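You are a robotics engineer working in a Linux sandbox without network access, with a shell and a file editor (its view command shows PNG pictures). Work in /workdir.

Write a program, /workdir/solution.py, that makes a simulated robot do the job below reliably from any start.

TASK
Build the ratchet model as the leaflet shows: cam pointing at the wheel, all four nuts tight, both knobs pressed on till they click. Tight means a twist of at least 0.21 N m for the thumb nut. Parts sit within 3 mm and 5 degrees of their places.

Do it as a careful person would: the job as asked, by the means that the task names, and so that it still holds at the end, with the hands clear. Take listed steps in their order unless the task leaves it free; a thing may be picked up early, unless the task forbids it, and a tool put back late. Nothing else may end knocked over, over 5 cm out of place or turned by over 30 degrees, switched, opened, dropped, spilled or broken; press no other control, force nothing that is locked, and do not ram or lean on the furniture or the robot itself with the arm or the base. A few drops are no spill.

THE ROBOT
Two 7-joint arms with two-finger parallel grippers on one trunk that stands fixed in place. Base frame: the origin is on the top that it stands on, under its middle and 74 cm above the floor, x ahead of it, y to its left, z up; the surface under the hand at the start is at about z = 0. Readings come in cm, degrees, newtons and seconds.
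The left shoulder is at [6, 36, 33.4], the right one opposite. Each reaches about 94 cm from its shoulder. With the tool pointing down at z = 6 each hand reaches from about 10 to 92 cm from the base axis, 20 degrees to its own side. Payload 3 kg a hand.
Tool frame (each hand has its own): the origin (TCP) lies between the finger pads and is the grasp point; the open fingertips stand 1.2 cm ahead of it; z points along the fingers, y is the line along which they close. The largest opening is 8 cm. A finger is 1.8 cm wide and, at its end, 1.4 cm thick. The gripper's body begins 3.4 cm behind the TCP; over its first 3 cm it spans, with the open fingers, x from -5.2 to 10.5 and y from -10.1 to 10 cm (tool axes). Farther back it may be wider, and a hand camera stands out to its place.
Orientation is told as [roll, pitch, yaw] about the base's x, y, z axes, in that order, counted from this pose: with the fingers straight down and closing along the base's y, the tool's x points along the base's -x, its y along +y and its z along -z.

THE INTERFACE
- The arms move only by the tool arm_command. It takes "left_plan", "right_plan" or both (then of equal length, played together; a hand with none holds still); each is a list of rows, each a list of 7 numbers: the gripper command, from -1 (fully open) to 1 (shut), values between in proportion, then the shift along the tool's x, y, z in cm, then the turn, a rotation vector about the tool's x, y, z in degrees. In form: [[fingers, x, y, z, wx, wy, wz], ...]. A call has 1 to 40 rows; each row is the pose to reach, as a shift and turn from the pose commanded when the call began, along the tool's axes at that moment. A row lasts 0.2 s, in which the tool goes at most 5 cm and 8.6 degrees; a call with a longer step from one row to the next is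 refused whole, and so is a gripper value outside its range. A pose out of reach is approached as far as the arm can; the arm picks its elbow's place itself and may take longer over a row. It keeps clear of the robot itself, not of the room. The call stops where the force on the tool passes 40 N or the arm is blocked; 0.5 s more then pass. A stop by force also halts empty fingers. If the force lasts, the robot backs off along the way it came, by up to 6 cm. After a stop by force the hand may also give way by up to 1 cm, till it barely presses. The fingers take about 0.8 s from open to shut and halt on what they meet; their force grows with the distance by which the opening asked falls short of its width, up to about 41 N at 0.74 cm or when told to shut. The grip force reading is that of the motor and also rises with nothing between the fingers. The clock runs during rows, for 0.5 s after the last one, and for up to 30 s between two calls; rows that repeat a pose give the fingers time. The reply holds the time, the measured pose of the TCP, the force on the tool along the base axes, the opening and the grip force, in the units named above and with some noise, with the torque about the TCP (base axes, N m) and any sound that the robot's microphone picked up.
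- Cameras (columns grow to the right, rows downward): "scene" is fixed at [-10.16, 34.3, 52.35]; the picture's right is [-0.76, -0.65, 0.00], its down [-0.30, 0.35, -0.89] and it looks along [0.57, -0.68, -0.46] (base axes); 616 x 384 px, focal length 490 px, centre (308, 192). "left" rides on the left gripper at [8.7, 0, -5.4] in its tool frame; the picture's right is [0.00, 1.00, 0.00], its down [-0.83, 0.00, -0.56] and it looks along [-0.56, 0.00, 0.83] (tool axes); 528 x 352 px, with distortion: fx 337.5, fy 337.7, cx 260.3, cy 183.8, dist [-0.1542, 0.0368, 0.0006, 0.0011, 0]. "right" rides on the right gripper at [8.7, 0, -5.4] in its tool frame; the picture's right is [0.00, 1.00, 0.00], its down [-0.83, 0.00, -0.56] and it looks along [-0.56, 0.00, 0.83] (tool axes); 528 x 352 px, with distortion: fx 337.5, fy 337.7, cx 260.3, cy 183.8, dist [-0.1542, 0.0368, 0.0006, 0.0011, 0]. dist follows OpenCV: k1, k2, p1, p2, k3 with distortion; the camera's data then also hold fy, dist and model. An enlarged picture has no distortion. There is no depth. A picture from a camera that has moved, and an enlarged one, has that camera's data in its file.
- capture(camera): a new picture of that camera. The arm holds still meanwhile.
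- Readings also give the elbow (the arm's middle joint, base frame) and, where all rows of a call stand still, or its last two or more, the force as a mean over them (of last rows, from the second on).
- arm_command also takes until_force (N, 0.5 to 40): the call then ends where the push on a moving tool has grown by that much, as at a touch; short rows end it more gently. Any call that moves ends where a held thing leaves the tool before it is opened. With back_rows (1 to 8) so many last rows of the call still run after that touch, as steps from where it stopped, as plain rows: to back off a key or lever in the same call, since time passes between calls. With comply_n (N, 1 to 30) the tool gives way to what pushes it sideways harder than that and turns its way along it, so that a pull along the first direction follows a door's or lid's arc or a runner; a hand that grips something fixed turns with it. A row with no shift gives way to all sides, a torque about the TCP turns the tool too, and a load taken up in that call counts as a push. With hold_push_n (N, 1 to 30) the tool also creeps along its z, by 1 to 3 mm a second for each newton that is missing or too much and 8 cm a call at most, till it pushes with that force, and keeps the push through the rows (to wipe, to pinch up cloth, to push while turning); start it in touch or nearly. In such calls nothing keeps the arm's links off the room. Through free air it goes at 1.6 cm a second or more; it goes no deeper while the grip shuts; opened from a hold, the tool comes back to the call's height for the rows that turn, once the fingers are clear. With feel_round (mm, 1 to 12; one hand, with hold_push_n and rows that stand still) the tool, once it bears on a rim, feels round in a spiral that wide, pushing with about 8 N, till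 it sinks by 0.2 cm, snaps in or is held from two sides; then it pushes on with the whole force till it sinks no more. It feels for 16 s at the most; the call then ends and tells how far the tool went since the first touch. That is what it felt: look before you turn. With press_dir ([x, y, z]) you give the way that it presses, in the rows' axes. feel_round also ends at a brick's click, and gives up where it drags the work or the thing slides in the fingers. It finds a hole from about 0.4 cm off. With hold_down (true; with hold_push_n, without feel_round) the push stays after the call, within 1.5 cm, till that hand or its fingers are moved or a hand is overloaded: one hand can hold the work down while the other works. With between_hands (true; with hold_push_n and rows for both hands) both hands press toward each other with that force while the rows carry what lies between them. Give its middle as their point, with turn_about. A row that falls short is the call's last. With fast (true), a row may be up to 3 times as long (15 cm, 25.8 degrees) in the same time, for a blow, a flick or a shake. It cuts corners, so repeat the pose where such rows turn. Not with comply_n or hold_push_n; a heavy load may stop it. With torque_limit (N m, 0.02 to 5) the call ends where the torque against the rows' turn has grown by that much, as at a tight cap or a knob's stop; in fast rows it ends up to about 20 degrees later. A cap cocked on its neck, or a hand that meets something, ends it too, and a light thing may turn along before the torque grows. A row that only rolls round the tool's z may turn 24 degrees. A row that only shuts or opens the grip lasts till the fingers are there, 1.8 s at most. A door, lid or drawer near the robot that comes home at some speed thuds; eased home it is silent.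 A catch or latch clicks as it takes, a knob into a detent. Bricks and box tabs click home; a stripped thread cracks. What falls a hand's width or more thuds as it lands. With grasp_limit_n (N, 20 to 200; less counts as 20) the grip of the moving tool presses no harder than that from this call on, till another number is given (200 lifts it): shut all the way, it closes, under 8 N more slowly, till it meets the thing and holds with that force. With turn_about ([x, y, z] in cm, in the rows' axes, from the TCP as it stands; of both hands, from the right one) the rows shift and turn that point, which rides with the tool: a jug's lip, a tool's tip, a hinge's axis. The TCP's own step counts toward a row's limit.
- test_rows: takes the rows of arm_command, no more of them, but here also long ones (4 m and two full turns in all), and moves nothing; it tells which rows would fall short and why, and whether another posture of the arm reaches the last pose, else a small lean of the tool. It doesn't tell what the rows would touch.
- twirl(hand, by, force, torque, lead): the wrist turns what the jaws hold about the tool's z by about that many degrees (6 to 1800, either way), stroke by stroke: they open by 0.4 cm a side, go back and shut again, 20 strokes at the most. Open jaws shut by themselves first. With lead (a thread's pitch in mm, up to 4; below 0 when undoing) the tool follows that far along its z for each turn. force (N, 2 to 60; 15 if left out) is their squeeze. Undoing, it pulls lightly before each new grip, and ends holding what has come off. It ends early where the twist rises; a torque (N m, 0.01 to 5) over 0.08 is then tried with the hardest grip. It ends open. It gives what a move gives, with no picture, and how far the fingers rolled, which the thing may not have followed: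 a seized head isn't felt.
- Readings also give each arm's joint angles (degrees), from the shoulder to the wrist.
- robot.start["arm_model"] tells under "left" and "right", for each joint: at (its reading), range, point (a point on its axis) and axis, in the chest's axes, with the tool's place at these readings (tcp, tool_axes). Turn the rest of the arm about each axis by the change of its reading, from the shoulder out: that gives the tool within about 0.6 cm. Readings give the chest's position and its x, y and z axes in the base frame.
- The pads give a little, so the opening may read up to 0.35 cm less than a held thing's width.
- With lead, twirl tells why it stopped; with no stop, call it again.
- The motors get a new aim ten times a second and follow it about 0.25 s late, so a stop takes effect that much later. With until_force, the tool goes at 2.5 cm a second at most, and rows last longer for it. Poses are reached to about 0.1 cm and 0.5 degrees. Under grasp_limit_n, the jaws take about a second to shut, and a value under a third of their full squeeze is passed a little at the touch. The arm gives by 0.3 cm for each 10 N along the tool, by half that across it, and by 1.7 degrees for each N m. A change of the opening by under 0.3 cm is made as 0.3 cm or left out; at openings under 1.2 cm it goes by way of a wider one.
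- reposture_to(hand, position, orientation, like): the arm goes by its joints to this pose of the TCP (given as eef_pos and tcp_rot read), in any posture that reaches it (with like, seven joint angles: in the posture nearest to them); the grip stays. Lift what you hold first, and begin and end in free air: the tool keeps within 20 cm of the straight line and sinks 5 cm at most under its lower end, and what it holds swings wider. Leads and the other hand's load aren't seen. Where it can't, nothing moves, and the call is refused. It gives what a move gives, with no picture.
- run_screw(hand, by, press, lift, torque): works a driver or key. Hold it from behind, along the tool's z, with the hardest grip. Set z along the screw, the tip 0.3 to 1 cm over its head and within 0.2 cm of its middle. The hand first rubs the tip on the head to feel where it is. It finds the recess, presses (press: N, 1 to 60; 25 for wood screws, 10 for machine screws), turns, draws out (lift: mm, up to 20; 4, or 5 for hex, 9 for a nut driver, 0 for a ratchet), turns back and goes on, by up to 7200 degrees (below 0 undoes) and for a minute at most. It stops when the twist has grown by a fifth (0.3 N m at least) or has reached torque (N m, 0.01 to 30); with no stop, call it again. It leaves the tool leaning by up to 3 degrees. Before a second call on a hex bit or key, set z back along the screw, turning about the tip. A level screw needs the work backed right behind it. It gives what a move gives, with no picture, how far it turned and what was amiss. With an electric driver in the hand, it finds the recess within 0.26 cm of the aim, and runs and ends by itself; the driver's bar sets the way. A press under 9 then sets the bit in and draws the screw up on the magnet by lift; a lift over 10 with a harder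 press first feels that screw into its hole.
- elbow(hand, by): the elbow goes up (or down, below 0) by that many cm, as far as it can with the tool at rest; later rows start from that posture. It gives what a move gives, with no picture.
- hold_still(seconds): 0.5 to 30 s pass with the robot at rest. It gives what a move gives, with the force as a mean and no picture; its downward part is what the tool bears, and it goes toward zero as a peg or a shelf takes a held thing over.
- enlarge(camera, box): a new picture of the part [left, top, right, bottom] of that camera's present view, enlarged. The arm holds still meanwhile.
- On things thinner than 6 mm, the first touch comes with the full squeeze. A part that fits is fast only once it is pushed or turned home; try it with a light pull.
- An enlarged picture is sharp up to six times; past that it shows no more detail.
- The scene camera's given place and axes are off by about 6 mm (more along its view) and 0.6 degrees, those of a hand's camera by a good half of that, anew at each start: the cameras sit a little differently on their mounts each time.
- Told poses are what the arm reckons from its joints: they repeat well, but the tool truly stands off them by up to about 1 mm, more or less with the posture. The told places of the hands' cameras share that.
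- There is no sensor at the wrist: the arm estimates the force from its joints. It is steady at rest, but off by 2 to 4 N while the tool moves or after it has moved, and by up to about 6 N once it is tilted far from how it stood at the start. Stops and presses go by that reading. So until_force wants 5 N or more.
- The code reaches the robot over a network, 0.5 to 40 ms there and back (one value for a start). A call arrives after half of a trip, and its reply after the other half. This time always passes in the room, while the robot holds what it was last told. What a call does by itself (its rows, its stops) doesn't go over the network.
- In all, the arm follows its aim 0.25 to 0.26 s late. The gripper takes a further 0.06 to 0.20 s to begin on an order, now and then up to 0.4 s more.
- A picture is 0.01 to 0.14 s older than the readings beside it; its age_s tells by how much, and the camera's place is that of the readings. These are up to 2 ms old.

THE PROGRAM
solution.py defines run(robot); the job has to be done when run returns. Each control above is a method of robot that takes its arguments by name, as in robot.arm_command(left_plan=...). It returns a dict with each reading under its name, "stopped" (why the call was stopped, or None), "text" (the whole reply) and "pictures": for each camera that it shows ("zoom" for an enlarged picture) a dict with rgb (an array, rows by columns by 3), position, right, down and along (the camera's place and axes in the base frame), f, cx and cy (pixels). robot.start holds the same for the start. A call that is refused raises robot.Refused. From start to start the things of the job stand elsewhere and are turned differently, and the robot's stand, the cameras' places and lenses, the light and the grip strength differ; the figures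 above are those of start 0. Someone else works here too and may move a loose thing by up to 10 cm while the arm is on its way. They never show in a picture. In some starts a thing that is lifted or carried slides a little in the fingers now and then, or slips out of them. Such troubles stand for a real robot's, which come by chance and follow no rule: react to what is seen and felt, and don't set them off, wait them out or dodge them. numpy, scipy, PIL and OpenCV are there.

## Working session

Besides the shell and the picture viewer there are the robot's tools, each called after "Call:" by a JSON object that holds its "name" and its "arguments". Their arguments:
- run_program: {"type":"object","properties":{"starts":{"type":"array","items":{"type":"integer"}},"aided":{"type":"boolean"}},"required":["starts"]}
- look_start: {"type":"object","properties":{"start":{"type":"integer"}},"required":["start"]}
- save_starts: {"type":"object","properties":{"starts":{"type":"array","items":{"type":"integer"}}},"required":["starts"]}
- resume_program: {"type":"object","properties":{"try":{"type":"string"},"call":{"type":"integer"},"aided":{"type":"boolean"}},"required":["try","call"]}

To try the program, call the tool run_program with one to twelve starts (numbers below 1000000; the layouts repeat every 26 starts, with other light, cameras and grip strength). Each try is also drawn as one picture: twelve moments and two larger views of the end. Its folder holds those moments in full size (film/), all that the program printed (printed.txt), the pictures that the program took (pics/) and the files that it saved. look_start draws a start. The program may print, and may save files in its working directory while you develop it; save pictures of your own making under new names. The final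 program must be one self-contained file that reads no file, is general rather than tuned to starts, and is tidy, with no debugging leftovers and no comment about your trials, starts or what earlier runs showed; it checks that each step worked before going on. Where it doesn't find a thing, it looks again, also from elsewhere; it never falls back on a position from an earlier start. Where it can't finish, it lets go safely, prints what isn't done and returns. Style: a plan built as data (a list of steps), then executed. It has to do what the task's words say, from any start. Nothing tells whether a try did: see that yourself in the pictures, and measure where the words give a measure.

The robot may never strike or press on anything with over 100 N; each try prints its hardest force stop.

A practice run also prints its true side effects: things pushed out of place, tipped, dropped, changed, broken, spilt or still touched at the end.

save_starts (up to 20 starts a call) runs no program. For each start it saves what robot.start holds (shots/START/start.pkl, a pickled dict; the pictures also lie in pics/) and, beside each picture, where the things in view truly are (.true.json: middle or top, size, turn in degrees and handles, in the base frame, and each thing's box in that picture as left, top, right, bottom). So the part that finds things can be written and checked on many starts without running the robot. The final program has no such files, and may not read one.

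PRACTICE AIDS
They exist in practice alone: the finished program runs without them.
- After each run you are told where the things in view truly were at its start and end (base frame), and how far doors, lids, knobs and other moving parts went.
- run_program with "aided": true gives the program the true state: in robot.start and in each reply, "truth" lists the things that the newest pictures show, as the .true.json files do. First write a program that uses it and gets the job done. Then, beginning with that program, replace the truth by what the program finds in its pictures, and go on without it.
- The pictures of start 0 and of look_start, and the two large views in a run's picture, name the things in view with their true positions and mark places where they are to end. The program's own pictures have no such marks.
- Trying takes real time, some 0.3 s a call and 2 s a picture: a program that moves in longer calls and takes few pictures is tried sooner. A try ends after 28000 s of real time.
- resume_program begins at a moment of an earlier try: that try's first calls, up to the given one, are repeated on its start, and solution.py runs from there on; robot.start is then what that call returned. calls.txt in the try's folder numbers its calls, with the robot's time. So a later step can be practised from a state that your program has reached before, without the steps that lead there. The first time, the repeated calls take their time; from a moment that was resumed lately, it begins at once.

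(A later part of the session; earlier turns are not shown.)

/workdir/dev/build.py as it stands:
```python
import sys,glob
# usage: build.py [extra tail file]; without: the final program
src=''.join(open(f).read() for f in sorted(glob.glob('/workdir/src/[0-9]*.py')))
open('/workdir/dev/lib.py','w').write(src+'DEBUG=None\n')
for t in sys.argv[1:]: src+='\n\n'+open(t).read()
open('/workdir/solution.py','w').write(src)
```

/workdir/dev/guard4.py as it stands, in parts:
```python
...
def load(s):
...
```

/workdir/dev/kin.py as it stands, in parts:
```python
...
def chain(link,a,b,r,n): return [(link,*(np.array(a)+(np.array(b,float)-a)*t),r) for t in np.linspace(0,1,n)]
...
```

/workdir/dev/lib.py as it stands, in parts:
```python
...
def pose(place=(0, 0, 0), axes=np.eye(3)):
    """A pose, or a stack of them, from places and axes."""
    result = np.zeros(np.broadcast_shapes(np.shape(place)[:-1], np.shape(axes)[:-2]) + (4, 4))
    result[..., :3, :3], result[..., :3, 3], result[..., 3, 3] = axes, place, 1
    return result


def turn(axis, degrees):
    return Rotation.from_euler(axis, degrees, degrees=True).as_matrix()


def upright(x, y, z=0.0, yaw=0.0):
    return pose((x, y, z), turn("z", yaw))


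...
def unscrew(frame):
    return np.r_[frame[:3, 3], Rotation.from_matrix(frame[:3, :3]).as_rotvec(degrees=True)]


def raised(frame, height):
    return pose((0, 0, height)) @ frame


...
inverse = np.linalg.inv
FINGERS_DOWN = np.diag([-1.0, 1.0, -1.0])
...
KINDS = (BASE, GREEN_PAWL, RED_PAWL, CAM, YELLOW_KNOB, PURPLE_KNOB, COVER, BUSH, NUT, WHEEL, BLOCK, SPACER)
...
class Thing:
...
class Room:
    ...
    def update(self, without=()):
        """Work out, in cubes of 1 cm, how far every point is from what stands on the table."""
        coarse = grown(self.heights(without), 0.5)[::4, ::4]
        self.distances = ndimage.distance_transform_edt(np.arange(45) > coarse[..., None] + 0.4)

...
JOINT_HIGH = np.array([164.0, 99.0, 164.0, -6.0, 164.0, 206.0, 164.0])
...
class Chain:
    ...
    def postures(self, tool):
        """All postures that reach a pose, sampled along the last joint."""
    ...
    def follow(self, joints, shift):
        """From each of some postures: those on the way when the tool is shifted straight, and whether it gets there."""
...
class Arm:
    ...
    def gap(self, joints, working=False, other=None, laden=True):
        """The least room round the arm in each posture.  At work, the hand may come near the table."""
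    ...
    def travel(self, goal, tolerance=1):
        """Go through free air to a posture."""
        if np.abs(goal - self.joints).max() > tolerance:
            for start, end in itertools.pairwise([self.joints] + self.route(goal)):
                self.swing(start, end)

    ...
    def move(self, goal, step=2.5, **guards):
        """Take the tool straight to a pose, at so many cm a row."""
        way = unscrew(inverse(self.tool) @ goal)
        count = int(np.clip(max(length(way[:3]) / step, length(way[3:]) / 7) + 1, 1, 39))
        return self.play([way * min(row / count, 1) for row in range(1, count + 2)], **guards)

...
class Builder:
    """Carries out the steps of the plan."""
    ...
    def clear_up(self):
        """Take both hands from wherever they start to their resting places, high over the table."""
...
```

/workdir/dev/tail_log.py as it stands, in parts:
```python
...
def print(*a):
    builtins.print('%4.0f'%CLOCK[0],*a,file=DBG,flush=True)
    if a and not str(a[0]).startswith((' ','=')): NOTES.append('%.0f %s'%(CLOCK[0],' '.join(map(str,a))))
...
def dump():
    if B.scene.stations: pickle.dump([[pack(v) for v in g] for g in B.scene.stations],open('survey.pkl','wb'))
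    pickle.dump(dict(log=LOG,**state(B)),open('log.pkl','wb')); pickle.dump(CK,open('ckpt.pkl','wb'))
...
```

```bash
cd /workdir/dev; ls -lt --time-style=+%H:%M *.py | head -24 | awk '{print $6,$7}' | tr '\n' ' '; echo; cat lo.py | head -20; cat why.py | head -20; cat ck.py | head; cat tail_q.py | head -40; grep -n -E "fell short|refused|LEG" ../runs/060*/dbg.txt | cut -c1-220 | head
```

```text
02:10 _a.py 02:08 diag.py 01:35 lib.py 01:35 tail_log.py 01:30 t2.py 01:26 t.py 01:23 study.py 01:21 hunt.py 01:09 sh.py 01:04 lv.py 01:04 drops.py 01:04 off.py 00:23 tail_d.py 00:18 near3.py 00:17 near2.py 00:17 near.py 00:04 guard6.py 00:03 guard5.py 23:45 tail_q.py 23:44 guard4.py 23:27 guard3.py 23:08 tail_p.py 22:05 terms.py 21:49 guard2.py 
# lo.py RUN tag[,tag] [kind] [first] [count] : montage of logged views
from off import *
D=loadlog(rundir(sys.argv[1])); tags=sys.argv[2].split(','); kind=sys.argv[3] if len(sys.argv)>3 else ''
L=[l for l in D['log'] if (l['tag'] in tags or tags==['all']) and (kind in l['kind'] or kind=='-')]
a=int(sys.argv[4]) if len(sys.argv)>4 else 0; n=int(sys.argv[5]) if len(sys.argv)>5 else 6
ims=[cv2.resize(logover(l),(528,352)) for l in L[a:][:n]]; print(len(L),[l['views'][0]['side'] for l in L[a:][:n]])
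c=min(3,len(ims)) if len(ims)!=4 else 2
while len(ims)%c: ims.append(ims[0]*0)
cv2.imwrite('/workdir/v/a.png',np.vstack([np.hstack(ims[i:i+c]) for i in range(0,len(ims),c)]))
from study import *
import collections
def terms(arm,q):
    # the single terms of Arm.gap
    import lib; keep=np.min; got=[]
    def spy(a,*k,**kw):
        if isinstance(a,list) and len(a)==7: got.append(np.array(a))
        return keep(a,*k,**kw)
    np.min=spy
    try: arm.gap(q,working=True,other=arm.other.rest)
    finally: np.min=keep
    return got[-1]
N='table wall mast other outer body fore'.split()
def why(s,name,xy,leans=(-30,-24,-12,0,24,36,48,52,57),rough=None):
    B=setup(s); t=min((t for t in B.room.things if t.kind.name.startswith(name)),key=lambda t:length(t.frame[:2,3]-xy)); k=t.kind
    for st in PLAN:
        if st.kind is k: break
        u=[u for u in B.scene.things(st.kind) if u.seat is None][0]; u.seat=st.seat; u.frame=B.base.frame@st.seat
    pl=Planner(B.room,t); rough=len(k.closing)==2; out=[]
    for lean in leans:
import sys,re,glob
d=sorted(glob.glob('/workdir/runs/%s*'%sys.argv[1]))[-1]
calls=[l.split() for l in open(d+'/calls.txt') if 'hold_still' in l]
import pickle; steps=[(c['clock'],c['step']) for c in pickle.load(open(d+'/ckpt.pkl','rb'))]
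print(d[14:],' '.join('%s:%s'%(n,min(calls,key=lambda c:abs(float(c[1])-float(t)))[0]) for t,n in steps))
def load_state(robot,run,step):
    global B
    s=int(os.getcwd().split('start')[-1]); c=[c for c in pickle.load(open(sorted(glob.glob('/workdir/runs/%s*_start%d/ckpt.pkl'%(run,s)))[-1],'rb')) if c['step']==step][0]
    B=Builder(robot); B.clear_up(); KN={k.name:k for k in KINDS}
    B.room.things=[Thing(KN[n],f,su,seat) for n,f,su,seat in c['things']]; B.room.walls=c['walls']; B.room.fixtures=c['fixtures']; B.room.level=c['level']
    for a,cam in zip(B.arms,c['cams']): a.camera.mount,a.camera.tint,a.camera.calibrated=cam; a.chain.foot,a.tool=raised(a.chain.foot,-c['level']),raised(a.tool,-c['level'])
    B.room.update(); return s
def run(robot):
    import re
    s=load_state(robot,'056',1); rng=np.random.default_rng(s+100); OUT=[]; t0=time.time()
    arm=B.arms[1 if s==12 else 0]; B.room.update(); arm.other.travel(arm.other.rest)
    while time.time()-t0<600:
        bear=rng.uniform(-10,90) if arm.side=='left' else rng.uniform(-80,90); lean=rng.choice([-28,-20,-10,0,12,24,36,45,52,58]); yaw=rng.uniform(-100,100)+180*(lean<0 or lean==0 and rng.random()<.7)
        out=turn('z',bear)[:,0]; R=turn('z',bear+yaw)@turn('y',lean)@FINGERS_DOWN
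        def tool(r,z): return pose(np.r_[6,-36,z]+r*out-FINGERTIP*R[:,2],R)
        q=arm.chain.postures(tool(rng.uniform(12,19),1.5)); q=q[joint_margin(q)>3]
        if not len(q): continue
        C=arm.chain.balls(q,GUARD_LINK,GUARDS); o=(GUARD_LINK>2)&(GUARD_LINK<HAND); g=ball_gaps(C[:,o],GUARDS[o,3],C[:,GUARD_LINK<3],GUARDS[GUARD_LINK<3,3])
        q=q[g>-1]
        if not len(q): continue
        shift=tool(23,13)[:3,3]-arm.chain.tool(q[0])[:3,3]; path,ok=arm.chain.follow(q,np.tile(shift,(len(q),1))); ok&=arm.gap(path[-1])>2
        if not ok.any(): continue
        k=rng.choice(np.flatnonzero(ok)); o=dict(bear=bear,yaw=yaw,lean=lean,side=arm.side,q=q[k],tests=[],R=R)
        try: arm.travel(path[-1,k])
        except Trouble as e: continue
        o['q0']=arm.joints; o['other']=arm.other.joints; OUT.append(o)
        for op in (3.5,8):
            arm.set_fingers(op)
            for z in (1,rng.uniform(2,14)):
                rows=[[arm.fingers,*unscrew(inverse(arm.tool)@tool(r,zz))] for r,zz in [(23,13),(23,(13+z)/2),(23,z)]+[(r,z) for r in np.arange(23,7.9,-.5)]]
                o['tests'].append((op,z,robot.test_rows(**{arm.side+'_plan':rows})['text']))
    pickle.dump(OUT,open('guard.pkl','wb')); builtins.print(len(OUT))
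```

```bash
cd /workdir/dev; cat near.py near2.py near3.py | cut -c1-260; grep -c "" ../runs/056*/dbg.txt | head -3; grep -h -E "fell short|refused|stopped on" ../runs/05[56]*/printed.txt | cut -c1-300 | head
```

```text
from study import *
import collections
def look(s,name):
    B=setup(s); t=min(B.scene.things(KN[name]),key=lambda t:length(t.frame[:2,3]-(6,-36))); d=t.frame[:2,3]-(6,-36); bear=np.degrees(np.arctan2(d[1],d[0]))
    print(s,name,length(d).round(1),bear.round(),'near:',[(o.kind.name[:6],round(apart(o.frame,t.frame)),round(yaw_of(pose(axes=turn('z',np.degrees(np.arctan2(*(o.frame-t.frame)[1::-1,3]))-bear))))) for o in B.scene.others(t) if apart(o.frame,t.frame)<o.kind.e
    pl=Planner(B.room,t); kind=t.kind
    for lean in (-28,-20,0,24,36,45,52,58):
        row=[]
        for yaw in range(-90,91,30):
            g=raised(grip_for(kind,0,lean),.7-kind.tips if kind in (BLOCK,SPACER) else 0)
            T=upright(*t.frame[:3,3],bear+yaw+180*(lean<=0))@pose((.5*np.sign(lean-.1),0,0))@g; op=4.5
            P=carry(T,hand_points(op)); h=guards_at(op)[GUARD_LINK==HAND]; sh=ball_gaps(carry(T,h[:,:3]),h[:,3],pl.feet[:,:3],pl.feet[:,3]); cl=min(o.clearance(P) for o in pl.others)
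            best=[]
            for arm in B.arms:
                q=arm.chain.postures(T); q=q[joint_margin(q)>1.5]
                if len(q): tt=terms(arm,q); k=tt.min(0).argmax(); best.append('%.1f%s'%(tt[:,k].min(),N[tt[:,k].argmin()][:2]))
                else: best.append('-')
            row.append('%4.1f %4.1f %-13s'%(sh,min(cl,P[:,2].min()),'/'.join(best)))
        print('%3d'%lean,'|'.join(row))
for a in sys.argv[1:]: s,n=a.split(':'); look(int(s),n)
from study import *
def hard(s):
    B=setup(s); return B,[t for t in B.room.things if t.kind is not BASE and length(carry(t.frame,t.kind.middle)[:2]-(6,-36))<14.6]
def margin(B,pl,T,op):
    P=carry(T,hand_points(op)); h=guards_at(op)[GUARD_LINK==HAND]; sh=ball_gaps(carry(T,h[:,:3]),h[:,3],pl.feet[:,:3],pl.feet[:,3])
    return min(sh,B.room.to_walls(P).min()),P
def search(s):
    B,ts=hard(s); out=[]; rng=np.random.default_rng(0)
    for t in ts:
        keep=B.room.things; B.room.things=[x for x in keep if x is t or x.kind is BASE and 0]; pl=Planner(B.room,t); B.room.things=keep
        kind=t.kind; d=t.frame[:2,3]-(6,-36); line='%d %s r%.1f@%.0f wall %.1f:'%(s,kind.name,length(d),np.degrees(np.arctan2(d[1],d[0])),B.room.to_walls(t.frame[:3,3]))
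        core=carry(t.frame,[(x,0,z) for x in kind.spine for z in np.arange(.1,min(kind.height,3.7),.1)])
        for mode,side in (('grip',0),('grip',12),('grip',25),('poke',35)):
            C=[]
            for i in range(2500):
                yaw,lean,sl=rng.uniform(0,360),rng.uniform(-35,62),rng.uniform(-side,side); R=turn('z',yaw)@turn('y',lean)@turn('x',sl)@FINGERS_DOWN
                op=0 if mode=='poke' else rng.choice([3.6,5.5,8]); c=core[rng.integers(len(core))]
                if mode=='poke': k=np.vstack([p.corners() for p in hand_prisms(0)[:6]])@R.T; T=pose(np.r_[c[:2],kind.height]-k[k[:,2].argmin()],R)
                else: T=pose(c-R@(rng.uniform(-.6,.6),rng.uniform(-1,1)*(op-3.2)/2,rng.uniform(-.2,.9)),R)
                m,P=margin(B,pl,T,op)
                if m>-1 and P[:,2].min()>.2 and (mode=='poke' or t.clearance(P)>.1): C.append((m,T,(round(lean),round(sl),op)))
            C.sort(key=lambda c:-c[0]); best=(-9,)
            for m,T,w in C[:120]:
                if m<best[0]: break
                for arm in B.arms:
                    q=arm.chain.postures(T); q=q[joint_margin(q)>1.5]
                    if len(q): best=max(best,(round(min(m,arm.gap(q,working=True,other=arm.other.rest).max()),1),arm.side[0],*w))
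            line+='  %s%d %s'%(mode[0],side,' '.join(map(str,best)))
        out.append(line)
    return '\n'.join(out)
if __name__=='__main__':
    from multiprocessing import Pool
    for l in Pool(2).imap(search,[int(a) for a in sys.argv[1:]] or range(26)):
        if l: print(l,flush=True)
from near2 import *
from scipy.optimize import differential_evolution as de
K0=np.vstack([p.corners() for p in hand_prisms(0)[:6]])
def search(a):
    s,mode,side=a; B,ts=hard(s); t=min(ts,key=lambda t:length(t.frame[:2,3]-(6,-36))); keep=B.room.things; B.room.things=[t]; pl=Planner(B.room,t); kind=t.kind; arm=B.arms[0]
    def f(x,show=False):
        yaw,lean,sl,ax,ay,az,op,sp,h=x; R=turn('z',yaw)@turn('y',lean)@turn('x',sl)@FINGERS_DOWN; c=carry(t.frame,(sp*max(kind.spine),0,h*kind.height))
        if mode=='poke':
            k=np.vstack([p.corners() for p in hand_prisms(op)[:6]])@R.T; T=pose(np.r_[c[:2],kind.height]-k[k[:,2].argmin()],R)
        else: T=pose(c-R@(ax,ay*op/2,az),R)
        m,P=margin(B,pl,T,op); pen=min(0,P[:,2].min()-.2)+(0 if mode=='poke' else min(0,t.clearance(P)-.15))
        if m+3*pen<-2 and not show: return 20-m-3*pen
        q=arm.chain.postures(T); q=q[joint_margin(q)>1.5]
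        if not len(q): return 19
        g=arm.gap(q,working=True,other=arm.other.rest)
        if show: return '%d %s %s%d: hand %.1f pen %.1f x %s %s'%(s,kind.name,mode,side,m,pen,x.round(1),say(arm,q[g.argmax()]))
        return -min(m,g.max())-3*pen
    r=de(f,[(0,360),(-40,62),(-side-.01,side),(-.6,.6),(-.8,.8),(-.2,.9),(0,8),(-1,1),(.1,.8)],popsize=14,maxiter=70,seed=1,polish=False)
    return f(r.x,True)
if __name__=='__main__':
    from multiprocessing import Pool
    for l in Pool(2).imap(search,[(s,m,sd) for s in (14,10,11,18) for m,sd in (('grip',0),('grip',30),('poke',45))]): print(l,flush=True)
../runs/056_start0/dbg.txt:404
../runs/056_start1/dbg.txt:467
../runs/056_start10/dbg.txt:140
79 put the bush on the main post: reposture_to was refused: it found no way there; nothing moved | 103 put the bush on the main post: the right hand fell short | 143 put the bush on the main post: the right hand fell short | 184 put the bush on the main post: the bush slipped out of the fingers | 25
the spring block beside the green pawl: the right hand fell short | 486 put the spring block beside the red pawl: the right hand fell short | 496 put the spring block beside the red pawl: no way was found to bring the spring block to its place | 521 put the spring block beside the red pawl: no way w
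102 put the bush on the main post: the right hand fell short | 132 put the bush on the main post: the right hand fell short | 202 put the bush on the main post: the left hand fell short | 207 put the bush on the main post: no way was found to bring the bush to its place | 227 put the bush on the mai
267 put the cam between the pawls, pointing at the wheel: the cam stands otherwise than was thought | 288 put the cam between the pawls, pointing at the wheel: this hold does not bring the cam to its place | 486 put the spacer on stud 2: this hold does not bring the spacer to its place | 547 put the
254 put the red pawl on its pin: the right hand fell short | 292 put the red pawl on its pin: the right hand fell short | 666 put the spacer on stud 3: reposture_to was refused: it found no way there; nothing moved | 745 put the spacer on stud 4: reposture_to was refused: it found no way there; noth
331 put the spring block beside the red pawl: the right hand fell short | 366 put the spring block beside the red pawl: reposture_to was refused: it found no way there; nothing moved | 404 put the spring block beside the red pawl: reposture_to was refused: it found no way there; nothing moved | 452 
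167 put the green pawl on its pin: the right hand fell short | 212 put the green pawl on its pin: the green pawl is not between the fingers | 237 put the green pawl on its pin: the right hand fell short | 281 put the green pawl on its pin: the right hand fell short | 327 put the green pawl on its pi
236 put the red pawl on its pin: the red pawl is not where it was | 425 put the spring block beside the red pawl: the right hand fell short | 599 put the spacer on stud 2: the right hand fell short | 790 make room for the nuts: the yellow knob is not where it was | 1024 put the thumb nut on stud 2: 
```

```bash
cd /workdir; for s in 16 21 25 9 10 5; do echo "== $s"; grep -B5 -E "does not sit well|does not go onto|is not in its place|this hold does not|not between" runs/061_start$s/dbg.txt | uniq | grep -v identify | sed -E 's/stopped in row/row/; s/the force on the tool passed its limit/FORCE/; s/\(the readings are.*//; s/; the commanded.*//; s/ +/ /g' | cut -c1-150; done
```

```text
== 16
 211 down 1.49 [-1. 1.9 1.4]
 213 down -0.12 [1.3 6.5 4.2]
 218 71 base base [ 32.76 -6.33 0.02 -91.71] d [ 0.02 0.01 0.03 -0.04] 1.00/0.80 T [32.7, -6.3, 3.7] -91.0 t0
 218 72 placed red pawl [ 29.61 -10.98 1.57 -86.48] d [-0.01 0.05 -0.06 5.23] 0.94/0.79 T [29.4, -8.8, 2.7] -85.0 t0
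 218 placed [-0.05 -0.02 -0.06 5.23]
 218 put the red pawl on its pin: the red pawl does not sit well
--
 293 down 1.26 [ 0.3 -0.5 2.3]
 295 down 0.08 [0.2 0.4 3.5]
 299 92 base base [ 32.75 -6.26 0.04 -91.68] d [-0.01 0.02 0.04 0.08] 1.00/0.82 T [32.7, -6.3, 3.7] -91.0 t0
 299 93 placed cam [ 32.65 -9.23 1.6 -87.01] d [-0.02 0.04 -0.04 4.67] 0.99/1.00 T [32.6, -8.7, 4.5] -87.0 t0
 299 placed [-0.04 -0.02 -0.04 4.67]
 299 put the cam between the pawls, pointing at the wheel: the cam does not sit well
--
 331 down 1.32 [-0.2 0.6 1.1]
 332 down 0.06 [-0.2 -0.9 2.7]
 337 105 base base [ 32.76 -6.25 0.02 -91.67] d [ 0.02 0.05 0.03 -0.02] 1.00/0.83 T [32.7, -6.3, 3.7] -91.0 t0
 337 106 placed cam [ 32.7 -9.24 1.62 -96.41] d [ 0.03 0.01 -0. -4.74] 0.98/1.00 T [32.8, -8.7, 4.5] -96.0 t0
 337 placed [-0.01 0.03 -0. -4.74]
 337 put the cam between the pawls, pointing at the wheel: the cam does not sit well
--
1558 SOUND : snap
1558 pressed True [2.3 3.7 3.6] [ 0.06 0.07 -0.12]
1561 == step 28 see that the cam points at the wheel
1565 245 base base [ 32.51 -6.11 -0.02 -93.83] d [ 0.08 -0.03 -0.03 0.17] 1.00/0.76 T [32.5, -6.1, 3.7] -94.0 t0
1565 246 placed cam [ 32.1 -8.72 1.51 -97.3 ] d [-0.2 0.38 -0.07 -3.47] 0.96/0.13 T [32.4, -8.5, 4.5] -93.0 t0
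1565 see that the cam points at the wheel: the cam is not in its place
== 21
 542 down 0.28 [-1.5 -0.7 0. ]
 543 down 0.25 [-1. -0.4 -0.5]
 548 141 base base [ 30.97 -42.99 0.09 -88.94] d [-0. -0.05 -0.01 0.01] 1.00/0.55 T [31.0, -42.9, 3.7] -89.0 t0
 548 142 placed spacer [ 24.83 -34.11 2.43 -122.94] d [ 0.03 -0. 0.74 -4. ] 0.97/0.38 T [24.9, -34.0, 3.5] -152.0 t0
 548 placed [-0.01 0.02 0.74 -4. ]
 548 put the spacer on stud 3: the spacer does not sit well
== 25
 184 == step 5 put the red pawl on its pin
 184 take red pawl right lean 12 lift [ 0. 0. 10.5] cost 29/42 
 193 61 hover red pawl [ 8.44 -63.11 -0. -145.93] d [-0.06 -0.07 -0. -0.29] 0.98/1.00 T [10.2, -61.8, 1.1] -145.0 t0
 198 62 grasp red pawl [ 8.25 -62.86 -0. -146.4 ] d [-0.19 0.24 0. -0.47] 0.17/0.70 T [13.5, -56.6, 1.1] -132.0 t0
 201 width 0.0 25.3
 201 put the red pawl on its pin: the red pawl is not between the fingers
--
 450 down 0.34 [-2.5 -0.1 0.1]
 451 down 0.31 [-3.5 0.9 -0.5]
 455 124 base base [ 32.58 -40.44 0.02 -89.84] d [-0.01 0. -0.02 -0.02] 1.00/0.60 T [32.6, -40.4, 3.7] -90.0 t0
 455 125 placed spacer [ 26.62 -49.45 2.23 -23.67] d [0.02 0.01 0.6 6.17] 0.98/0.41 T [26.7, -49.5, 3.5] 28.0 t0
 455 placed [0.01 0.01 0.6 6.17]
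 455 put the spacer on stud 2: the spacer does not sit well
--
1590 230 base base [ 35.56 -40.94 -0.02 -92.6 ] d [ 0.01 0.01 -0.02 0.02] 1.00/0.58 T [35.6, -40.9, 3.7] -93.0 t0
1593 down 0.78 [-1.3 -0.5 -1.6]
1594 down 0.77 [-0.6 0.4 1.6]
1595 down 0.77 [-2.1 0.5 1.4]
1596 down 0.77 [-2. 0.3 0.9]
1596 put the purple knob on its shaft: the purple knob does not go onto its post
== 9
1500 down 1.15 [-0.5 -0.1 2.1]
1508 STOP row 3 (right hand): it sank and bears again, or is held from two sides
1509 down 1.22 [-0.2 -0.2 2.8]
1527 down 1.02 [-0.7 -0.6 2.1]
1527 put the yellow knob on its shaft: the yellow knob does not go onto its post
== 10
 264 62 inspect green pawl [25.15 9.58 -0.03 59.65] d [ 1.07 1.91 -2.03 59.65] 0.96/1.00 T [24.0, 7.7, 1.1] 59.0 t0
 264 take green pawl right lean 0 lift [ 0. 0. 10.5] cost 10/68 
 282 63 hover green pawl [25.15 9.54 -0. 59.63] d [-0.01 -0.04 -0. -0.02] 0.89/1.00 T [24.0, 7.7, 1.1] 59.0 t0
 287 64 grasp green pawl [25.13 9.49 -0.02 59.53] d [-0.02 -0.04 -0.01 -0.1 ] 0.97/1.00 T [24.0, 7.7, 1.1] 59.0 t0
 291 width 1.89 40.1
 292 put the green pawl on its pin: this hold does not bring the green pawl to its place
--
 326 66 inspect green pawl [25.18 9.64 0.02 59.22] d [ 1.11 1.88 -1.98 59.22] 0.96/1.00 T [24.0, 7.8, 1.1] 58.0 t0
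 326 take green pawl right lean 0 lift [ 0. 0. 10.5] cost 10/68 
 342 67 hover green pawl [25.14 9.59 -0.01 59.2 ] d [-0.04 -0.05 -0.01 -0.03] 0.91/1.00 T [24.0, 7.8, 1.1] 58.0 t0
 347 68 grasp green pawl [25.12 9.54 -0.02 59.08] d [-0.01 -0.05 -0.01 -0.11] 0.97/1.00 T [24.0, 7.8, 1.1] 58.0 t0
 351 width 1.89 40.1
 352 put the green pawl on its pin: this hold does not bring the green pawl to its place
== 5
 465 take spring block right lean 0 lift [ 0. 0. 10.5] cost 32/68 
 470 99 hover spring block [ 38.05 -40.01 -0.01 -31.04] d [ 0.01 -0.04 -0. -0.21] 0.98/1.00 T [37.8, -40.3, 1.1] -31.0 t0
 475 100 grasp spring block [ 38.09 -40. -0.03 -31.23] d [ 0.04 0.01 -0.02 -0.19] 1.00/1.00 T [37.8, -40.3, 1.1] -31.0 t0
 479 width 2.9 35.6
 480 put the spring block beside the red pawl: this hold does not bring the spring block to its place
--
 794 == step 14 put the cover on the spacers
 794 take cover right lean 0 lift [ 0. 0. 10.5] cost 20/32 
 799 153 hover cover [ 42.48 14.71 0. -89.46] d [-0.11 0.03 0. 0.05] 0.76/1.00 T [42.7, 14.7, 1.2] -89.0 t0
 804 154 grasp cover [ 42.48 14.68 0.03 -89.37] d [-0. -0.03 0.03 0.09] 0.74/0.39 T [42.7, 14.7, 1.2] -89.0 t0
 808 width 0.98 36.0
 809 put the cover on the spacers: this hold does not bring the cover to its place
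```

```bash
cd /workdir; f() { sed -E 's/stopped in row/row/; s/the force on the tool passed its limit/FORCE/; s/\(the readings are.*//; s/; the commanded.*//; s/ +/ /g' | uniq | grep -v identify | cut -c1-150; }; awk '$1>=500 && $1<=600' runs/061_start21/dbg.txt | f; echo; awk '$1>=1465 && $1<=1590' runs/061_start9/dbg.txt | f;  echo; awk '$1>=1560 && $1<=1660' runs/061_start25/dbg.txt | f
```

```text
 503 take spacer right lean 58 lift [ 0. 0. 10.5] cost 35/24 
 514 135 hover spacer [ 55.99 -72.68 0.01 -15.49] d [ -0.01 0.03 0.01 -11.27] 0.96/0.77 T [56.1, -72.7, 1.9] -37.0 t0
 519 136 grasp spacer [ 56.03 -72.68 0.02 -5.05] d [ 0.04 -0. 0. -0.83] 1.00/0.70 T [56.1, -72.7, 1.9] -37.0 t0
 522 width 1.69 34.1
 532 137 hold spacer [ 24.69 -34.18 10.51 -119.22] d [-0.02 -0.02 -0.01 -0. ] 0.78/0.44 T [24.8, -34.1, 12.0] -152.0 t0
 532 138 base base [ 30.97 -42.94 0.1 -88.95] d [0.05 0.13 0.03 0.02] 1.00/0.52 T [31.0, -42.9, 3.7] -89.0 t0
 534 139 hold spacer [ 24.87 -34.04 8.09 -119.24] d [ 0.02 0. -0.01 -0. ] 0.67/0.44 T [24.9, -33.9, 9.6] -152.0 t0
 534 140 base base [ 30.97 -42.94 0.1 -88.95] d [0. 0.01 0. 0.01] 1.00/0.54 T [31.0, -42.9, 3.7] -89.0 t0
 540 down 0.28 [-2. 0.2 0.9]
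 541 down 0.28 [-1.8 -0.1 0.5]
 542 down 0.28 [-1.5 -0.7 0. ]
 543 down 0.25 [-1. -0.4 -0.5]
 548 141 base base [ 30.97 -42.99 0.09 -88.94] d [-0. -0.05 -0.01 0.01] 1.00/0.55 T [31.0, -42.9, 3.7] -89.0 t0
 548 142 placed spacer [ 24.83 -34.11 2.43 -122.94] d [ 0.03 -0. 0.74 -4. ] 0.97/0.38 T [24.9, -34.0, 3.5] -152.0 t0
 548 placed [-0.01 0.02 0.74 -4. ]
 548 put the spacer on stud 3: the spacer does not sit well
 552 143 findbase base [ 31. -43.07 0.07 -88.98] d [ 0.03 -0.08 -0.02 -0.04] 0.96/0.32 T [31.0, -42.9, 3.7] -89.0 t0
 552 take spacer left lean 0 lift [ 0. 0. 10.5] cost 34/32 
 581 144 calibrate base [ 31.04 -42.94 0. -88.9 ] d [ 0.05 0.13 -0.07 0.08] 1.00/0.77 T [31.0, -42.9, 3.7] -89.0 t0
 583 put the spacer on stud 3: reposture_to was refused: it found no way there; nothing moved
 592 145 findbase base [ 31.07 -42.95 0.07 -88.89] d [ 0.03 -0.01 0.07 0. ] 0.94/0.34 T [31.0, -42.9, 3.7] -89.0 t0
 592 take spacer right lean 52 lift [ 0. 0. 10.5] cost 36/40 

1466 twists 0.061 [ 0.18 0.21 0.06 0.12 0.07 -0.05 -0.08 0.11 0.09 0.06 0.01 -0.09 0.03 0.06 0.13 0.16 0.11 0.05 -0.02 0.01]
1471 178 base base [ 32.4 -17.97 0. 147.03] d [ 0.01 0. -0. -0.07] 0.96/0.61 T [32.4, -17.9, 3.7] 147.0 t0
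1471 179 placed thumb nut [ 36.7 -27.88 5.9 7.7 ] d [ 0.01 0.02 0.02 10.67] 0.82/1.00 T [36.7, -27.9, 6.6] -5.0 t0
1471 nut home [0.01 0.02 0.02]
1472 == step 24 put the yellow knob on its shaft
1472 take yellow knob right lean 0 lift [ 0. 0. 10.5] cost 14/23 
1479 180 hover yellow knob [ 46.57 -25.77 0. -4.31] d [ 0.03 0.03 0. -1.51] 0.82/1.00 
1484 181 grasp yellow knob [ 46.68 -25.78 -0. -3.37] d [ 0.11 -0.01 -0.01 -0.58] 0.64/0.79 
1488 width 2.52 28.5
1494 182 hold yellow knob [ 29.59 -16.13 11.07 -17.51] d [-0.29 0.22 0.52 0.28] 0.95/0.40 
1494 183 base base [ 32.41 -17.95 0.01 147.01] d [ 0.01 0.02 0. -0.02] 1.00/0.66 T [32.4, -17.9, 3.7] 147.0 t0
1496 184 hold yellow knob [ 29.87 -16.29 8.12 -17.83] d [-0. 0. 0.01 0.01] 1.00/0.39 
1496 185 base base [ 32.41 -17.94 0. 147.03] d [ 0.01 0.01 -0. 0.03] 1.00/0.66 T [32.4, -17.9, 3.7] 147.0 t0
1499 down 1.31 [-1.2 0.4 1.7]
1500 down 1.15 [-0.5 -0.1 2.1]
1508 STOP row 3 (right hand): it sank and bears again, or is held from two sides
1509 down 1.22 [-0.2 -0.2 2.8]
1527 down 1.02 [-0.7 -0.6 2.1]
1527 put the yellow knob on its shaft: the yellow knob does not go onto its post
1546 186 findbase base [ 32.39 -17.97 0.03 147.09] d [-0.02 -0.03 0.02 0.06] 0.90/0.30 T [32.4, -17.9, 3.7] 147.0 t0
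1550 take yellow knob right lean 0 lift [ 0. 0. 10.5] cost 14/28 
1556 188 hover yellow knob [ 46.16 -25.57 -0. -24.02] d [-0.05 0.01 -0.01 1.67] 0.86/1.00 
1561 189 grasp yellow knob [ 46.32 -25.56 -0.01 -28.8 ] d [ 0.16 0.01 -0.01 -3.11] 0.69/0.75 
1564 width 2.52 28.0
1574 190 hold yellow knob [ 29.84 -16.4 10.5 147.12] d [-0.05 -0.02 0.01 0.02] 0.70/0.42 
1574 191 base base [ 32.39 -17.96 -0.01 147.06] d [-0.01 0.02 -0.03 -0.04] 1.00/0.57 T [32.4, -17.9, 3.7] 147.0 t0
1576 192 hold yellow knob [ 29.86 -16.35 8.07 146.98] d [-0.03 0.02 -0.03 -0.04] 0.73/0.42 
1576 193 base base [ 32.39 -17.97 -0.01 147.01] d [ 0. -0.01 -0. -0.04] 0.97/0.47 T [32.4, -17.9, 3.7] 147.0 t0
1579 down -0.00 [-2.3 -1.2 3.5]
1583 194 base base [ 32.39 -17.93 -0.01 147.02] d [-0. 0.04 -0. 0.01] 1.00/0.48 T [32.4, -17.9, 3.7] 147.0 t0
1583 195 placed yellow knob [ 29.98 -16.34 6.23 150.7 ] d [ 0.11 -0.04 -0.04 3.67] 0.86/1.00 
1583 placed [-0.11 -0.03 -0.04 3.67]
1584 == step 25 press the yellow knob on
1588 196 base base [ 32.4 -17.92 -0.01 147.03] d [0.01 0.01 0. 0. ] 1.00/0.49 T [32.4, -17.9, 3.7] 147.0 t0

1561 == step 26 put the purple knob on its shaft
1561 take purple knob right lean 0 lift [ 0. 0. 10.5] cost 20/43 
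1569 225 hover purple knob [ 35.57 -12.69 -0.01 14.28] d [-0.01 0.02 -0.01 -0.66] 0.73/1.00 
1574 226 grasp purple knob [ 35.57 -12.7 -0.05 3.92] d [ -0. -0.01 -0.04 -11.02] 0.52/0.81 
1578 width 3.55 35.5
1588 227 hold purple knob [ 35.91 -37.68 9.91 132.39] d [ 0.13 -0.59 -0.56 -0.05] 0.75/0.49 
1588 228 base base [ 35.55 -40.94 -0. -92.62] d [-0.04 -0.03 0.02 0. ] 1.00/0.58 T [35.6, -40.9, 3.7] -93.0 t0
1590 229 hold purple knob [ 35.68 -37.05 8.33 132.54] d [-0.09 0.07 0.03 0.15] 0.66/0.59 
1590 230 base base [ 35.56 -40.94 -0.02 -92.6 ] d [ 0.01 0.01 -0.02 0.02] 1.00/0.58 T [35.6, -40.9, 3.7] -93.0 t0
1593 down 0.78 [-1.3 -0.5 -1.6]
1594 down 0.77 [-0.6 0.4 1.6]
1595 down 0.77 [-2.1 0.5 1.4]
1596 down 0.77 [-2. 0.3 0.9]
1596 put the purple knob on its shaft: the purple knob does not go onto its post
1621 231 findbase base [ 35.57 -40.91 0. -92.58] d [0. 0.03 0.03 0.02] 0.88/0.35 T [35.6, -40.9, 3.7] -93.0 t0
1625 take purple knob right lean 0 lift [ 0. 0. 10.5] cost 11/58 
1632 236 hover purple knob [ 35.58 -12.73 -0.01 -7.23] d [-0.04 -0.1 -0.01 -0.34] 0.80/1.00 
1637 237 grasp purple knob [ 35.63 -12.67 -0.06 -6.54] d [ 0.05 0.06 -0.05 0.35] 0.83/0.80 
1640 width 3.55 35.9
1653 238 hold purple knob [ 35.86 -37.24 10.51 -167.61] d [ 0.12 -0.11 0.02 -0.02] 0.60/0.46 
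1653 239 base base [ 35.57 -40.94 -0.01 -92.59] d [ 0.01 -0.03 -0.01 -0.01] 1.00/0.58 T [35.6, -40.9, 3.7] -93.0 t0
1655 240 hold purple knob [ 35.62 -37.09 8.28 -167.37] d [-0.16 0.04 -0.08 0.24] 0.67/0.54 
1655 241 base base [ 35.58 -40.92 -0.01 -92.61] d [ 0.01 0.02 -0. -0.02] 1.00/0.58 T [35.6, -40.9, 3.7] -93.0 t0
1658 down -0.17 [-2.4 -0.1 2.1]
```

```bash
cd /workdir; f() { sed -E 's/stopped in row/row/; s/the force on the tool passed its limit/FORCE/; s/\(the readings are.*//; s/; the commanded.*//; s/ +/ /g' | uniq | grep -v identify | cut -c1-150; }; awk '$1>=185 && $1<=375' runs/061_start16/dbg.txt | f | grep -v -E "base base|width"; echo; awk '$1>=1560' runs/061_start16/dbg.txt | f; grep -h -B1 "cam off" runs/061*/dbg.txt | grep -v -e "--" | f
```

```text
 186 64 placed green pawl [ 35.61 -11.19 1.57 -91.58] d [-0.04 -0.01 -0.03 0.07] 0.95/1.00 T [35.7, -8.9, 2.7] -92.0 t0
 186 placed [ 0.01 -0.04 -0.03 0.07]
 188 == step 5 put the red pawl on its pin
 188 take red pawl right lean 0 lift [ 0. 0. 10.5] cost 9/14 
 192 65 hover red pawl [ 41.62 -26.33 -0.01 -116.08] d [-0.25 0.12 -0.01 -0.07] 0.96/1.00 T [42.6, -24.3, 1.1] -114.0 t0
 197 66 grasp red pawl [ 41.63 -26.33 -0.07 -116.05] d [ 0.01 0. -0.07 0.03] 0.97/0.74 T [42.6, -24.3, 1.1] -114.0 t0
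 205 67 hold red pawl [ 29.66 -11.03 10.44 -91.5 ] d [ 0. 0.02 -0.01 -0.04] 1.00/0.43 T [29.7, -8.9, 11.7] -91.0 t0
 208 69 hold red pawl [ 29.56 -11.02 4.42 -91.73] d [ 0. 0.02 -0.02 -0.23] 1.00/0.43 T [29.6, -8.9, 5.6] -91.0 t0
 211 down 1.49 [-1. 1.9 1.4]
 213 down -0.12 [1.3 6.5 4.2]
 218 72 placed red pawl [ 29.61 -10.98 1.57 -86.48] d [-0.01 0.05 -0.06 5.23] 0.94/0.79 T [29.4, -8.8, 2.7] -85.0 t0
 218 placed [-0.05 -0.02 -0.06 5.23]
 218 put the red pawl on its pin: the red pawl does not sit well
 223 take red pawl right lean 0 lift [ 0. 0. 10.5] cost 52/50 
 234 74 hover red pawl [ 29.59 -10.89 1.56 -86.5 ] d [-0.01 0.09 -0. -0.02] 0.90/0.80 T [29.4, -8.8, 2.7] -85.0 t0
 239 75 grasp red pawl [ 29.6 -10.79 1.56 -86.31] d [ 0. 0.1 -0.01 0.19] 0.92/0.79 T [29.4, -8.8, 2.7] -85.0 t0
 246 76 hold red pawl [ 29.55 -10.77 10.5 -92.17] d [-0.02 0.05 0.02 -0.53] 0.99/0.80 T [29.6, -8.7, 11.6] -91.0 t0
 250 78 hold red pawl [ 29.64 -10.88 4.47 -91.68] d [ 0. 0.02 0.01 -0.01] 0.94/0.80 T [29.6, -8.8, 5.6] -90.0 t0
 254 down -0.02 [0.8 0.4 2.8]
 258 81 placed red pawl [ 29.65 -10.94 1.54 -91.9 ] d [ 0.01 -0.01 -0.07 -0.15] 0.83/0.86 T [29.6, -8.8, 2.7] -90.0 t0
 258 placed [ 0.01 0.01 -0.07 -0.15]
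 259 == step 6 put the cam between the pawls, pointing at the wheel
 259 83 placed green pawl [ 35.64 -11.12 1.56 -91.31] d [ 0. -0.01 -0.04 0.44] 0.94/0.86 T [35.7, -8.9, 2.7] -92.0 t0
 259 placed [ 0.01 0. -0.04 0.44]
 259 85 placed red pawl [ 29.65 -10.93 1.54 -91.88] d [ 0.01 -0. -0.06 -0.14] 0.86/0.77 T [29.6, -8.8, 2.7] -90.0 t0
 259 placed [ 0. 0.01 -0.06 -0.14]
 259 take cam right lean 0 lift [ 5.07 -3.21 10.5 ] cost 25/17 
 270 86 hover cam [ 29.01 16.31 0. 116.45] d [-0.25 0.12 0. -1.23] 0.87/0.52 T [29.3, 15.7, 2.9] 117.0 t0
 275 87 grasp cam [ 28.94 16.3 0.02 118.14] d [-0.07 -0.01 0.02 1.69] 0.96/0.80 T [29.3, 15.7, 2.9] 117.0 t0
 286 88 hold cam [ 32.61 -9.18 10.55 -99.21] d [-0.08 0.01 0.02 -7.35] 0.99/0.52 T [32.6, -8.6, 13.4] -94.0 t0
 290 90 hold cam [ 32.69 -9.29 4.61 -91.47] d [ 0.03 -0.04 0.06 0.24] 0.97/0.52 T [32.6, -8.7, 7.5] -86.0 t0
 293 down 1.26 [ 0.3 -0.5 2.3]
 295 down 0.08 [0.2 0.4 3.5]
 299 93 placed cam [ 32.65 -9.23 1.6 -87.01] d [-0.02 0.04 -0.04 4.67] 0.99/1.00 T [32.6, -8.7, 4.5] -87.0 t0
 299 placed [-0.04 -0.02 -0.04 4.67]
 299 put the cam between the pawls, pointing at the wheel: the cam does not sit well
 303 96 placed green pawl [ 35.55 -11.02 1.63 -91.51] d [-0.01 -0. 0.03 0.11] 0.99/0.75 T [35.7, -8.9, 2.7] -92.0 t0
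 303 placed [ 0. -0.01 0.03 0.11]
 303 98 placed red pawl [ 29.56 -10.88 1.27 -91.56] d [-0.01 -0.04 -0.31 0.08] 0.97/0.56 T [29.6, -8.8, 2.7] -90.0 t0
 303 placed [ 0.04 -0. -0.31 0.08]
 303 take cam right lean 0 lift [ 0. 0. 10.5] cost 12/8 
 312 99 hover cam [ 32.65 -9.21 1.61 -86.99] d [-0. 0.02 0.01 0.02] 0.96/1.00 T [32.6, -8.7, 4.5] -87.0 t0
 317 100 grasp cam [ 32.61 -9.34 1.64 -88.18] d [-0.04 -0.13 0.03 -1.2 ] 0.99/0.81 T [32.6, -8.7, 4.5] -87.0 t0
 324 101 hold cam [ 32.6 -9.19 10.55 -89.68] d [-0.02 -0.09 0.08 1.89] 1.00/0.51 T [32.6, -8.6, 13.5] -91.0 t0
 328 103 hold cam [ 32.64 -9.31 4.56 -89.55] d [-0.02 -0.05 0.06 2.33] 0.99/0.51 T [32.7, -8.7, 7.4] -94.0 t0
 331 down 1.32 [-0.2 0.6 1.1]
 332 down 0.06 [-0.2 -0.9 2.7]
 337 106 placed cam [ 32.7 -9.24 1.62 -96.41] d [ 0.03 0.01 -0. -4.74] 0.98/1.00 T [32.8, -8.7, 4.5] -96.0 t0
 337 placed [-0.01 0.03 -0. -4.74]
 337 put the cam between the pawls, pointing at the wheel: the cam does not sit well
 341 109 placed green pawl [ 35.55 -10.98 1.64 -91.46] d [-0.01 -0.01 0.05 0.12] 0.99/0.75 T [35.7, -8.9, 2.7] -92.0 t0
 341 placed [ 0.01 -0.01 0.05 0.12]
 341 111 placed red pawl [ 29.56 -10.85 1.27 -91.53] d [-0.01 -0.04 -0.29 0.05] 0.97/0.56 T [29.6, -8.8, 2.7] -90.0 t0
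 341 placed [ 0.04 -0. -0.29 0.05]
 341 take cam right lean 0 lift [ 0. 0. 10.5] cost 12/8 
 350 112 hover cam [ 32.72 -9.23 1.59 -95.56] d [ 0.02 0.01 -0.03 0.86] 0.96/1.00 T [32.8, -8.7, 4.5] -96.0 t0
 355 113 grasp cam [ 32.77 -9.27 1.6 -94.51] d [ 0.05 -0.04 0.01 1.05] 0.96/0.58 T [32.8, -8.7, 4.5] -96.0 t0
 362 114 hold cam [ 32.6 -9.1 10.48 -91.65] d [ 0.01 -0.01 0.02 -0.04] 0.90/0.54 T [32.6, -8.6, 13.5] -93.0 t0
 366 116 hold cam [ 32.69 -9.25 4.46 -92.08] d [ 0.01 -0.01 0.01 -0.43] 0.90/0.54 T [32.7, -8.7, 7.4] -93.0 t0
 370 down -0.04 [ 1.3 -0.6 2. ]
 374 119 placed cam [ 32.69 -9.22 1.53 -91.03] d [ 0.01 0.03 -0.08 0.65] 0.96/0.84 T [32.7, -8.7, 4.5] -92.0 t0
 374 placed [-0.03 0.01 -0.08 0.65]
 375 == step 7 put the spring block beside the green pawl
 375 121 placed green pawl [ 35.62 -11.16 1.59 -91.09] d [ 0. -0.02 -0.02 0.58] 0.94/1.00 T [35.7, -8.9, 2.7] -92.0 t0
 375 placed [ 0.02 0. -0.02 0.58]
 375 take spring block right lean 0 lift [ 0. 0. 10.5] cost 15/17 

1561 == step 28 see that the cam points at the wheel
1565 245 base base [ 32.51 -6.11 -0.02 -93.83] d [ 0.08 -0.03 -0.03 0.17] 1.00/0.76 T [32.5, -6.1, 3.7] -94.0 t0
1565 246 placed cam [ 32.1 -8.72 1.51 -97.3 ] d [-0.2 0.38 -0.07 -3.47] 0.96/0.13 T [32.4, -8.5, 4.5] -93.0 t0
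1565 see that the cam points at the wheel: the cam is not in its place
1570 247 findbase base [ 32.58 -6.12 0.05 -93.9 ] d [ 0.07 -0.01 0.07 -0.06] 0.86/0.34 T [32.5, -6.1, 3.7] -94.0 t0
1572 248 base base [ 32.54 -6.14 -0. -93.9 ] d [-0.04 -0.02 -0.05 -0. ] 1.00/0.81 T [32.5, -6.1, 3.7] -94.0 t0
1572 249 placed cam [ 32.35 -9.12 1.61 -93.41] d [0.02 0.02 0.01 0.49] 1.00/0.09 T [32.4, -8.5, 4.5] -93.0 t0
1572 cam off by 0.5
1574 == step 29 take the hands clear
1578 DONE
1578 real 1229s
1558 236 placed cam [ 40.17 -46.78 1.58 -7.13] d [-0.01 0.01 -0.03 -1.78] 0.88/0.09 T [39.5, -46.8, 4.5] -7.0 t0
1558 cam off by -1.8
2195 251 placed cam [19.96 -3.01 1.26 70.65] d [-0.01 0.03 -0.34 -2.08] 1.00/0.09 T [19.8, -3.5, 4.5] 70.0 t0
2195 cam off by -2.1
2212 254 placed cam [19.99 -3.02 1.37 72.37] d [ 0. 0.01 -0.21 -0.39] 1.00/0.09 T [19.8, -3.5, 4.5] 72.0 t0
2212 cam off by -0.4
1572 249 placed cam [ 32.35 -9.12 1.61 -93.41] d [0.02 0.02 0.01 0.49] 1.00/0.09 T [32.4, -8.5, 4.5] -93.0 t0
1572 cam off by 0.5
2067 237 placed cam [ 34.31 -27.29 1.23 87.06] d [ 0.03 0.03 -0.33 -3.21] 1.00/0.08 T [34.3, -27.8, 4.5] 88.0 t0
2067 cam off by -3.2
2085 240 placed cam [ 34.29 -27.3 1.41 91.5 ] d [ 0.04 0.01 -0.18 1.21] 1.00/0.08 T [34.3, -27.9, 4.5] 91.0 t0
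2085 cam off by 1.2
1893 250 placed cam [ 34.4 -46.59 1.37 -92.69] d [ 0.01 -0.03 -0.2 2.43] 0.93/0.08 T [34.6, -45.9, 4.5] -92.0 t0
1893 cam off by 2.4
1910 253 placed cam [ 34.39 -46.59 1.34 -94.08] d [ 0.01 -0.01 -0.23 1.12] 1.00/0.08 T [34.6, -45.9, 4.5] -94.0 t0
1910 cam off by 1.1
1683 246 placed cam [ 35.41 -43.96 1.31 -89.61] d [-0.01 -0.04 -0.27 3. ] 0.94/0.08 T [35.5, -43.4, 4.5] -89.0 t0
1683 cam off by 3.0
1700 249 placed cam [ 35.43 -43.93 1.11 -92.49] d [-0.01 -0.02 -0.45 0.05] 0.94/0.09 T [35.5, -43.4, 4.5] -92.0 t0
1700 cam off by 0.1
1756 234 placed cam [21.64 -4.62 1.31 64.64] d [-0.02 0.03 -0.28 -0.41] 1.00/0.08 T [21.4, -5.0, 4.5] 65.0 t0
1756 cam off by -0.4
1655 231 placed cam [ 22.8 -9.35 1.43 168.13] d [ 0.02 -0. -0.14 -0.25] 1.00/0.09 T [23.3, -9.4, 4.5] 168.0 t0
1655 cam off by -0.3
1654 207 placed cam [ 29.93 -16.29 1.59 153.68] d [0.02 0.01 0.03 6.65] 1.00/0.09 T [30.4, -16.5, 4.5] 154.0 t0
1654 cam off by 6.7
1671 210 placed cam [ 29.9 -16.31 1.57 147.32] d [ 0.01 0.01 -0. 0.29] 1.00/0.09 T [30.4, -16.6, 4.5] 147.0 t0
1671 cam off by 0.3
```

```bash
cd /workdir/dev; cat > tail_r.py <<'E'
JOINT_HIGH[5]=213
def load_state(robot,run,step):
    global B
    s=int(os.getcwd().split('start')[-1]); c=[c for c in pickle.load(open(sorted(glob.glob('/workdir/runs/%s*_start%d/ckpt.pkl'%(run,s)))[-1],'rb')) if c['step']==step][0]
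    B=Builder(robot); B.clear_up(); KN={k.name:k for k in KINDS}
    B.room.things=[Thing(KN[n],f,su,seat) for n,f,su,seat in c['things']]; B.room.walls=c['walls']; B.room.fixtures=c['fixtures']
    B.room.update(); return s
def run(robot):
    s=load_state(robot,'061',1); rng=np.random.default_rng(s+100); OUT=[]; t0=time.time(); arm=B.arms[0]
    while time.time()-t0<420:
        bear=rng.uniform(-80,70); lean=rng.choice([0,0,0,0,-12,12,24,36,45]); r=rng.uniform(15,29); z=rng.uniform(7,15)
        T=upright(*(np.array([6,-36])+r*turn('z',bear)[:2,0]),z,rng.uniform(0,360))@pose(axes=turn('y',lean)@FINGERS_DOWN)
        q=arm.chain.postures(T)
        if not len(q): continue
        q=q[(arm.gap(q)>0.3)&((q[:,5]>203)|(rng.random()<.4))]
        if not len(q): continue
        g=q[rng.integers(len(q))]; o=dict(q=g,from_=arm.joints.copy(),legs=[])
        call=arm.call
        def spy(control,**a):
            q0=arm.joints.copy()
            try: rep=call(control,**a)
            except Refusal as e:
                if control=='reposture_to': o['legs'].append((q0,np.array(a['like'])*arm.chain.signs+arm.chain.zeros,None,str(e)))
                raise
            if control=='reposture_to': o['legs'].append((q0,np.array(a['like'])*arm.chain.signs+arm.chain.zeros,arm.joints.copy(),rep['stopped']))
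            return rep
        arm.call=spy
        try: arm.travel(g); o['got']=arm.joints.copy()
        except Trouble as e: o['err']=str(e)
        if 'got' in o:
            path,ok=arm.chain.follow(arm.joints[None],np.array([[0,0,-3.]]))
            if ok[0] and arm.gap(path[:,0],working=False).min()>-0.5 and arm.gap(path[:,0],working=True).min()>0.3:
                T0=arm.tool
                try:
                    rep=arm.move(raised(T0,-3),until_force=10); o['down']=(path[-1,0],arm.joints.copy(),rep['stopped'],unscrew(inverse(raised(T0,-3))@arm.tool))
                    rep=arm.move(T0); o['up']=(arm.joints.copy(),rep['stopped'],unscrew(inverse(T0)@arm.tool))
                except Trouble as e: o['merr']=str(e)
        del arm.call; OUT.append(o)
    pickle.dump(OUT,open('guard.pkl','wb')); builtins.print(len(OUT))
E
python3 build.py tail_log.py tail_r.py
```

```text
(no output)
```

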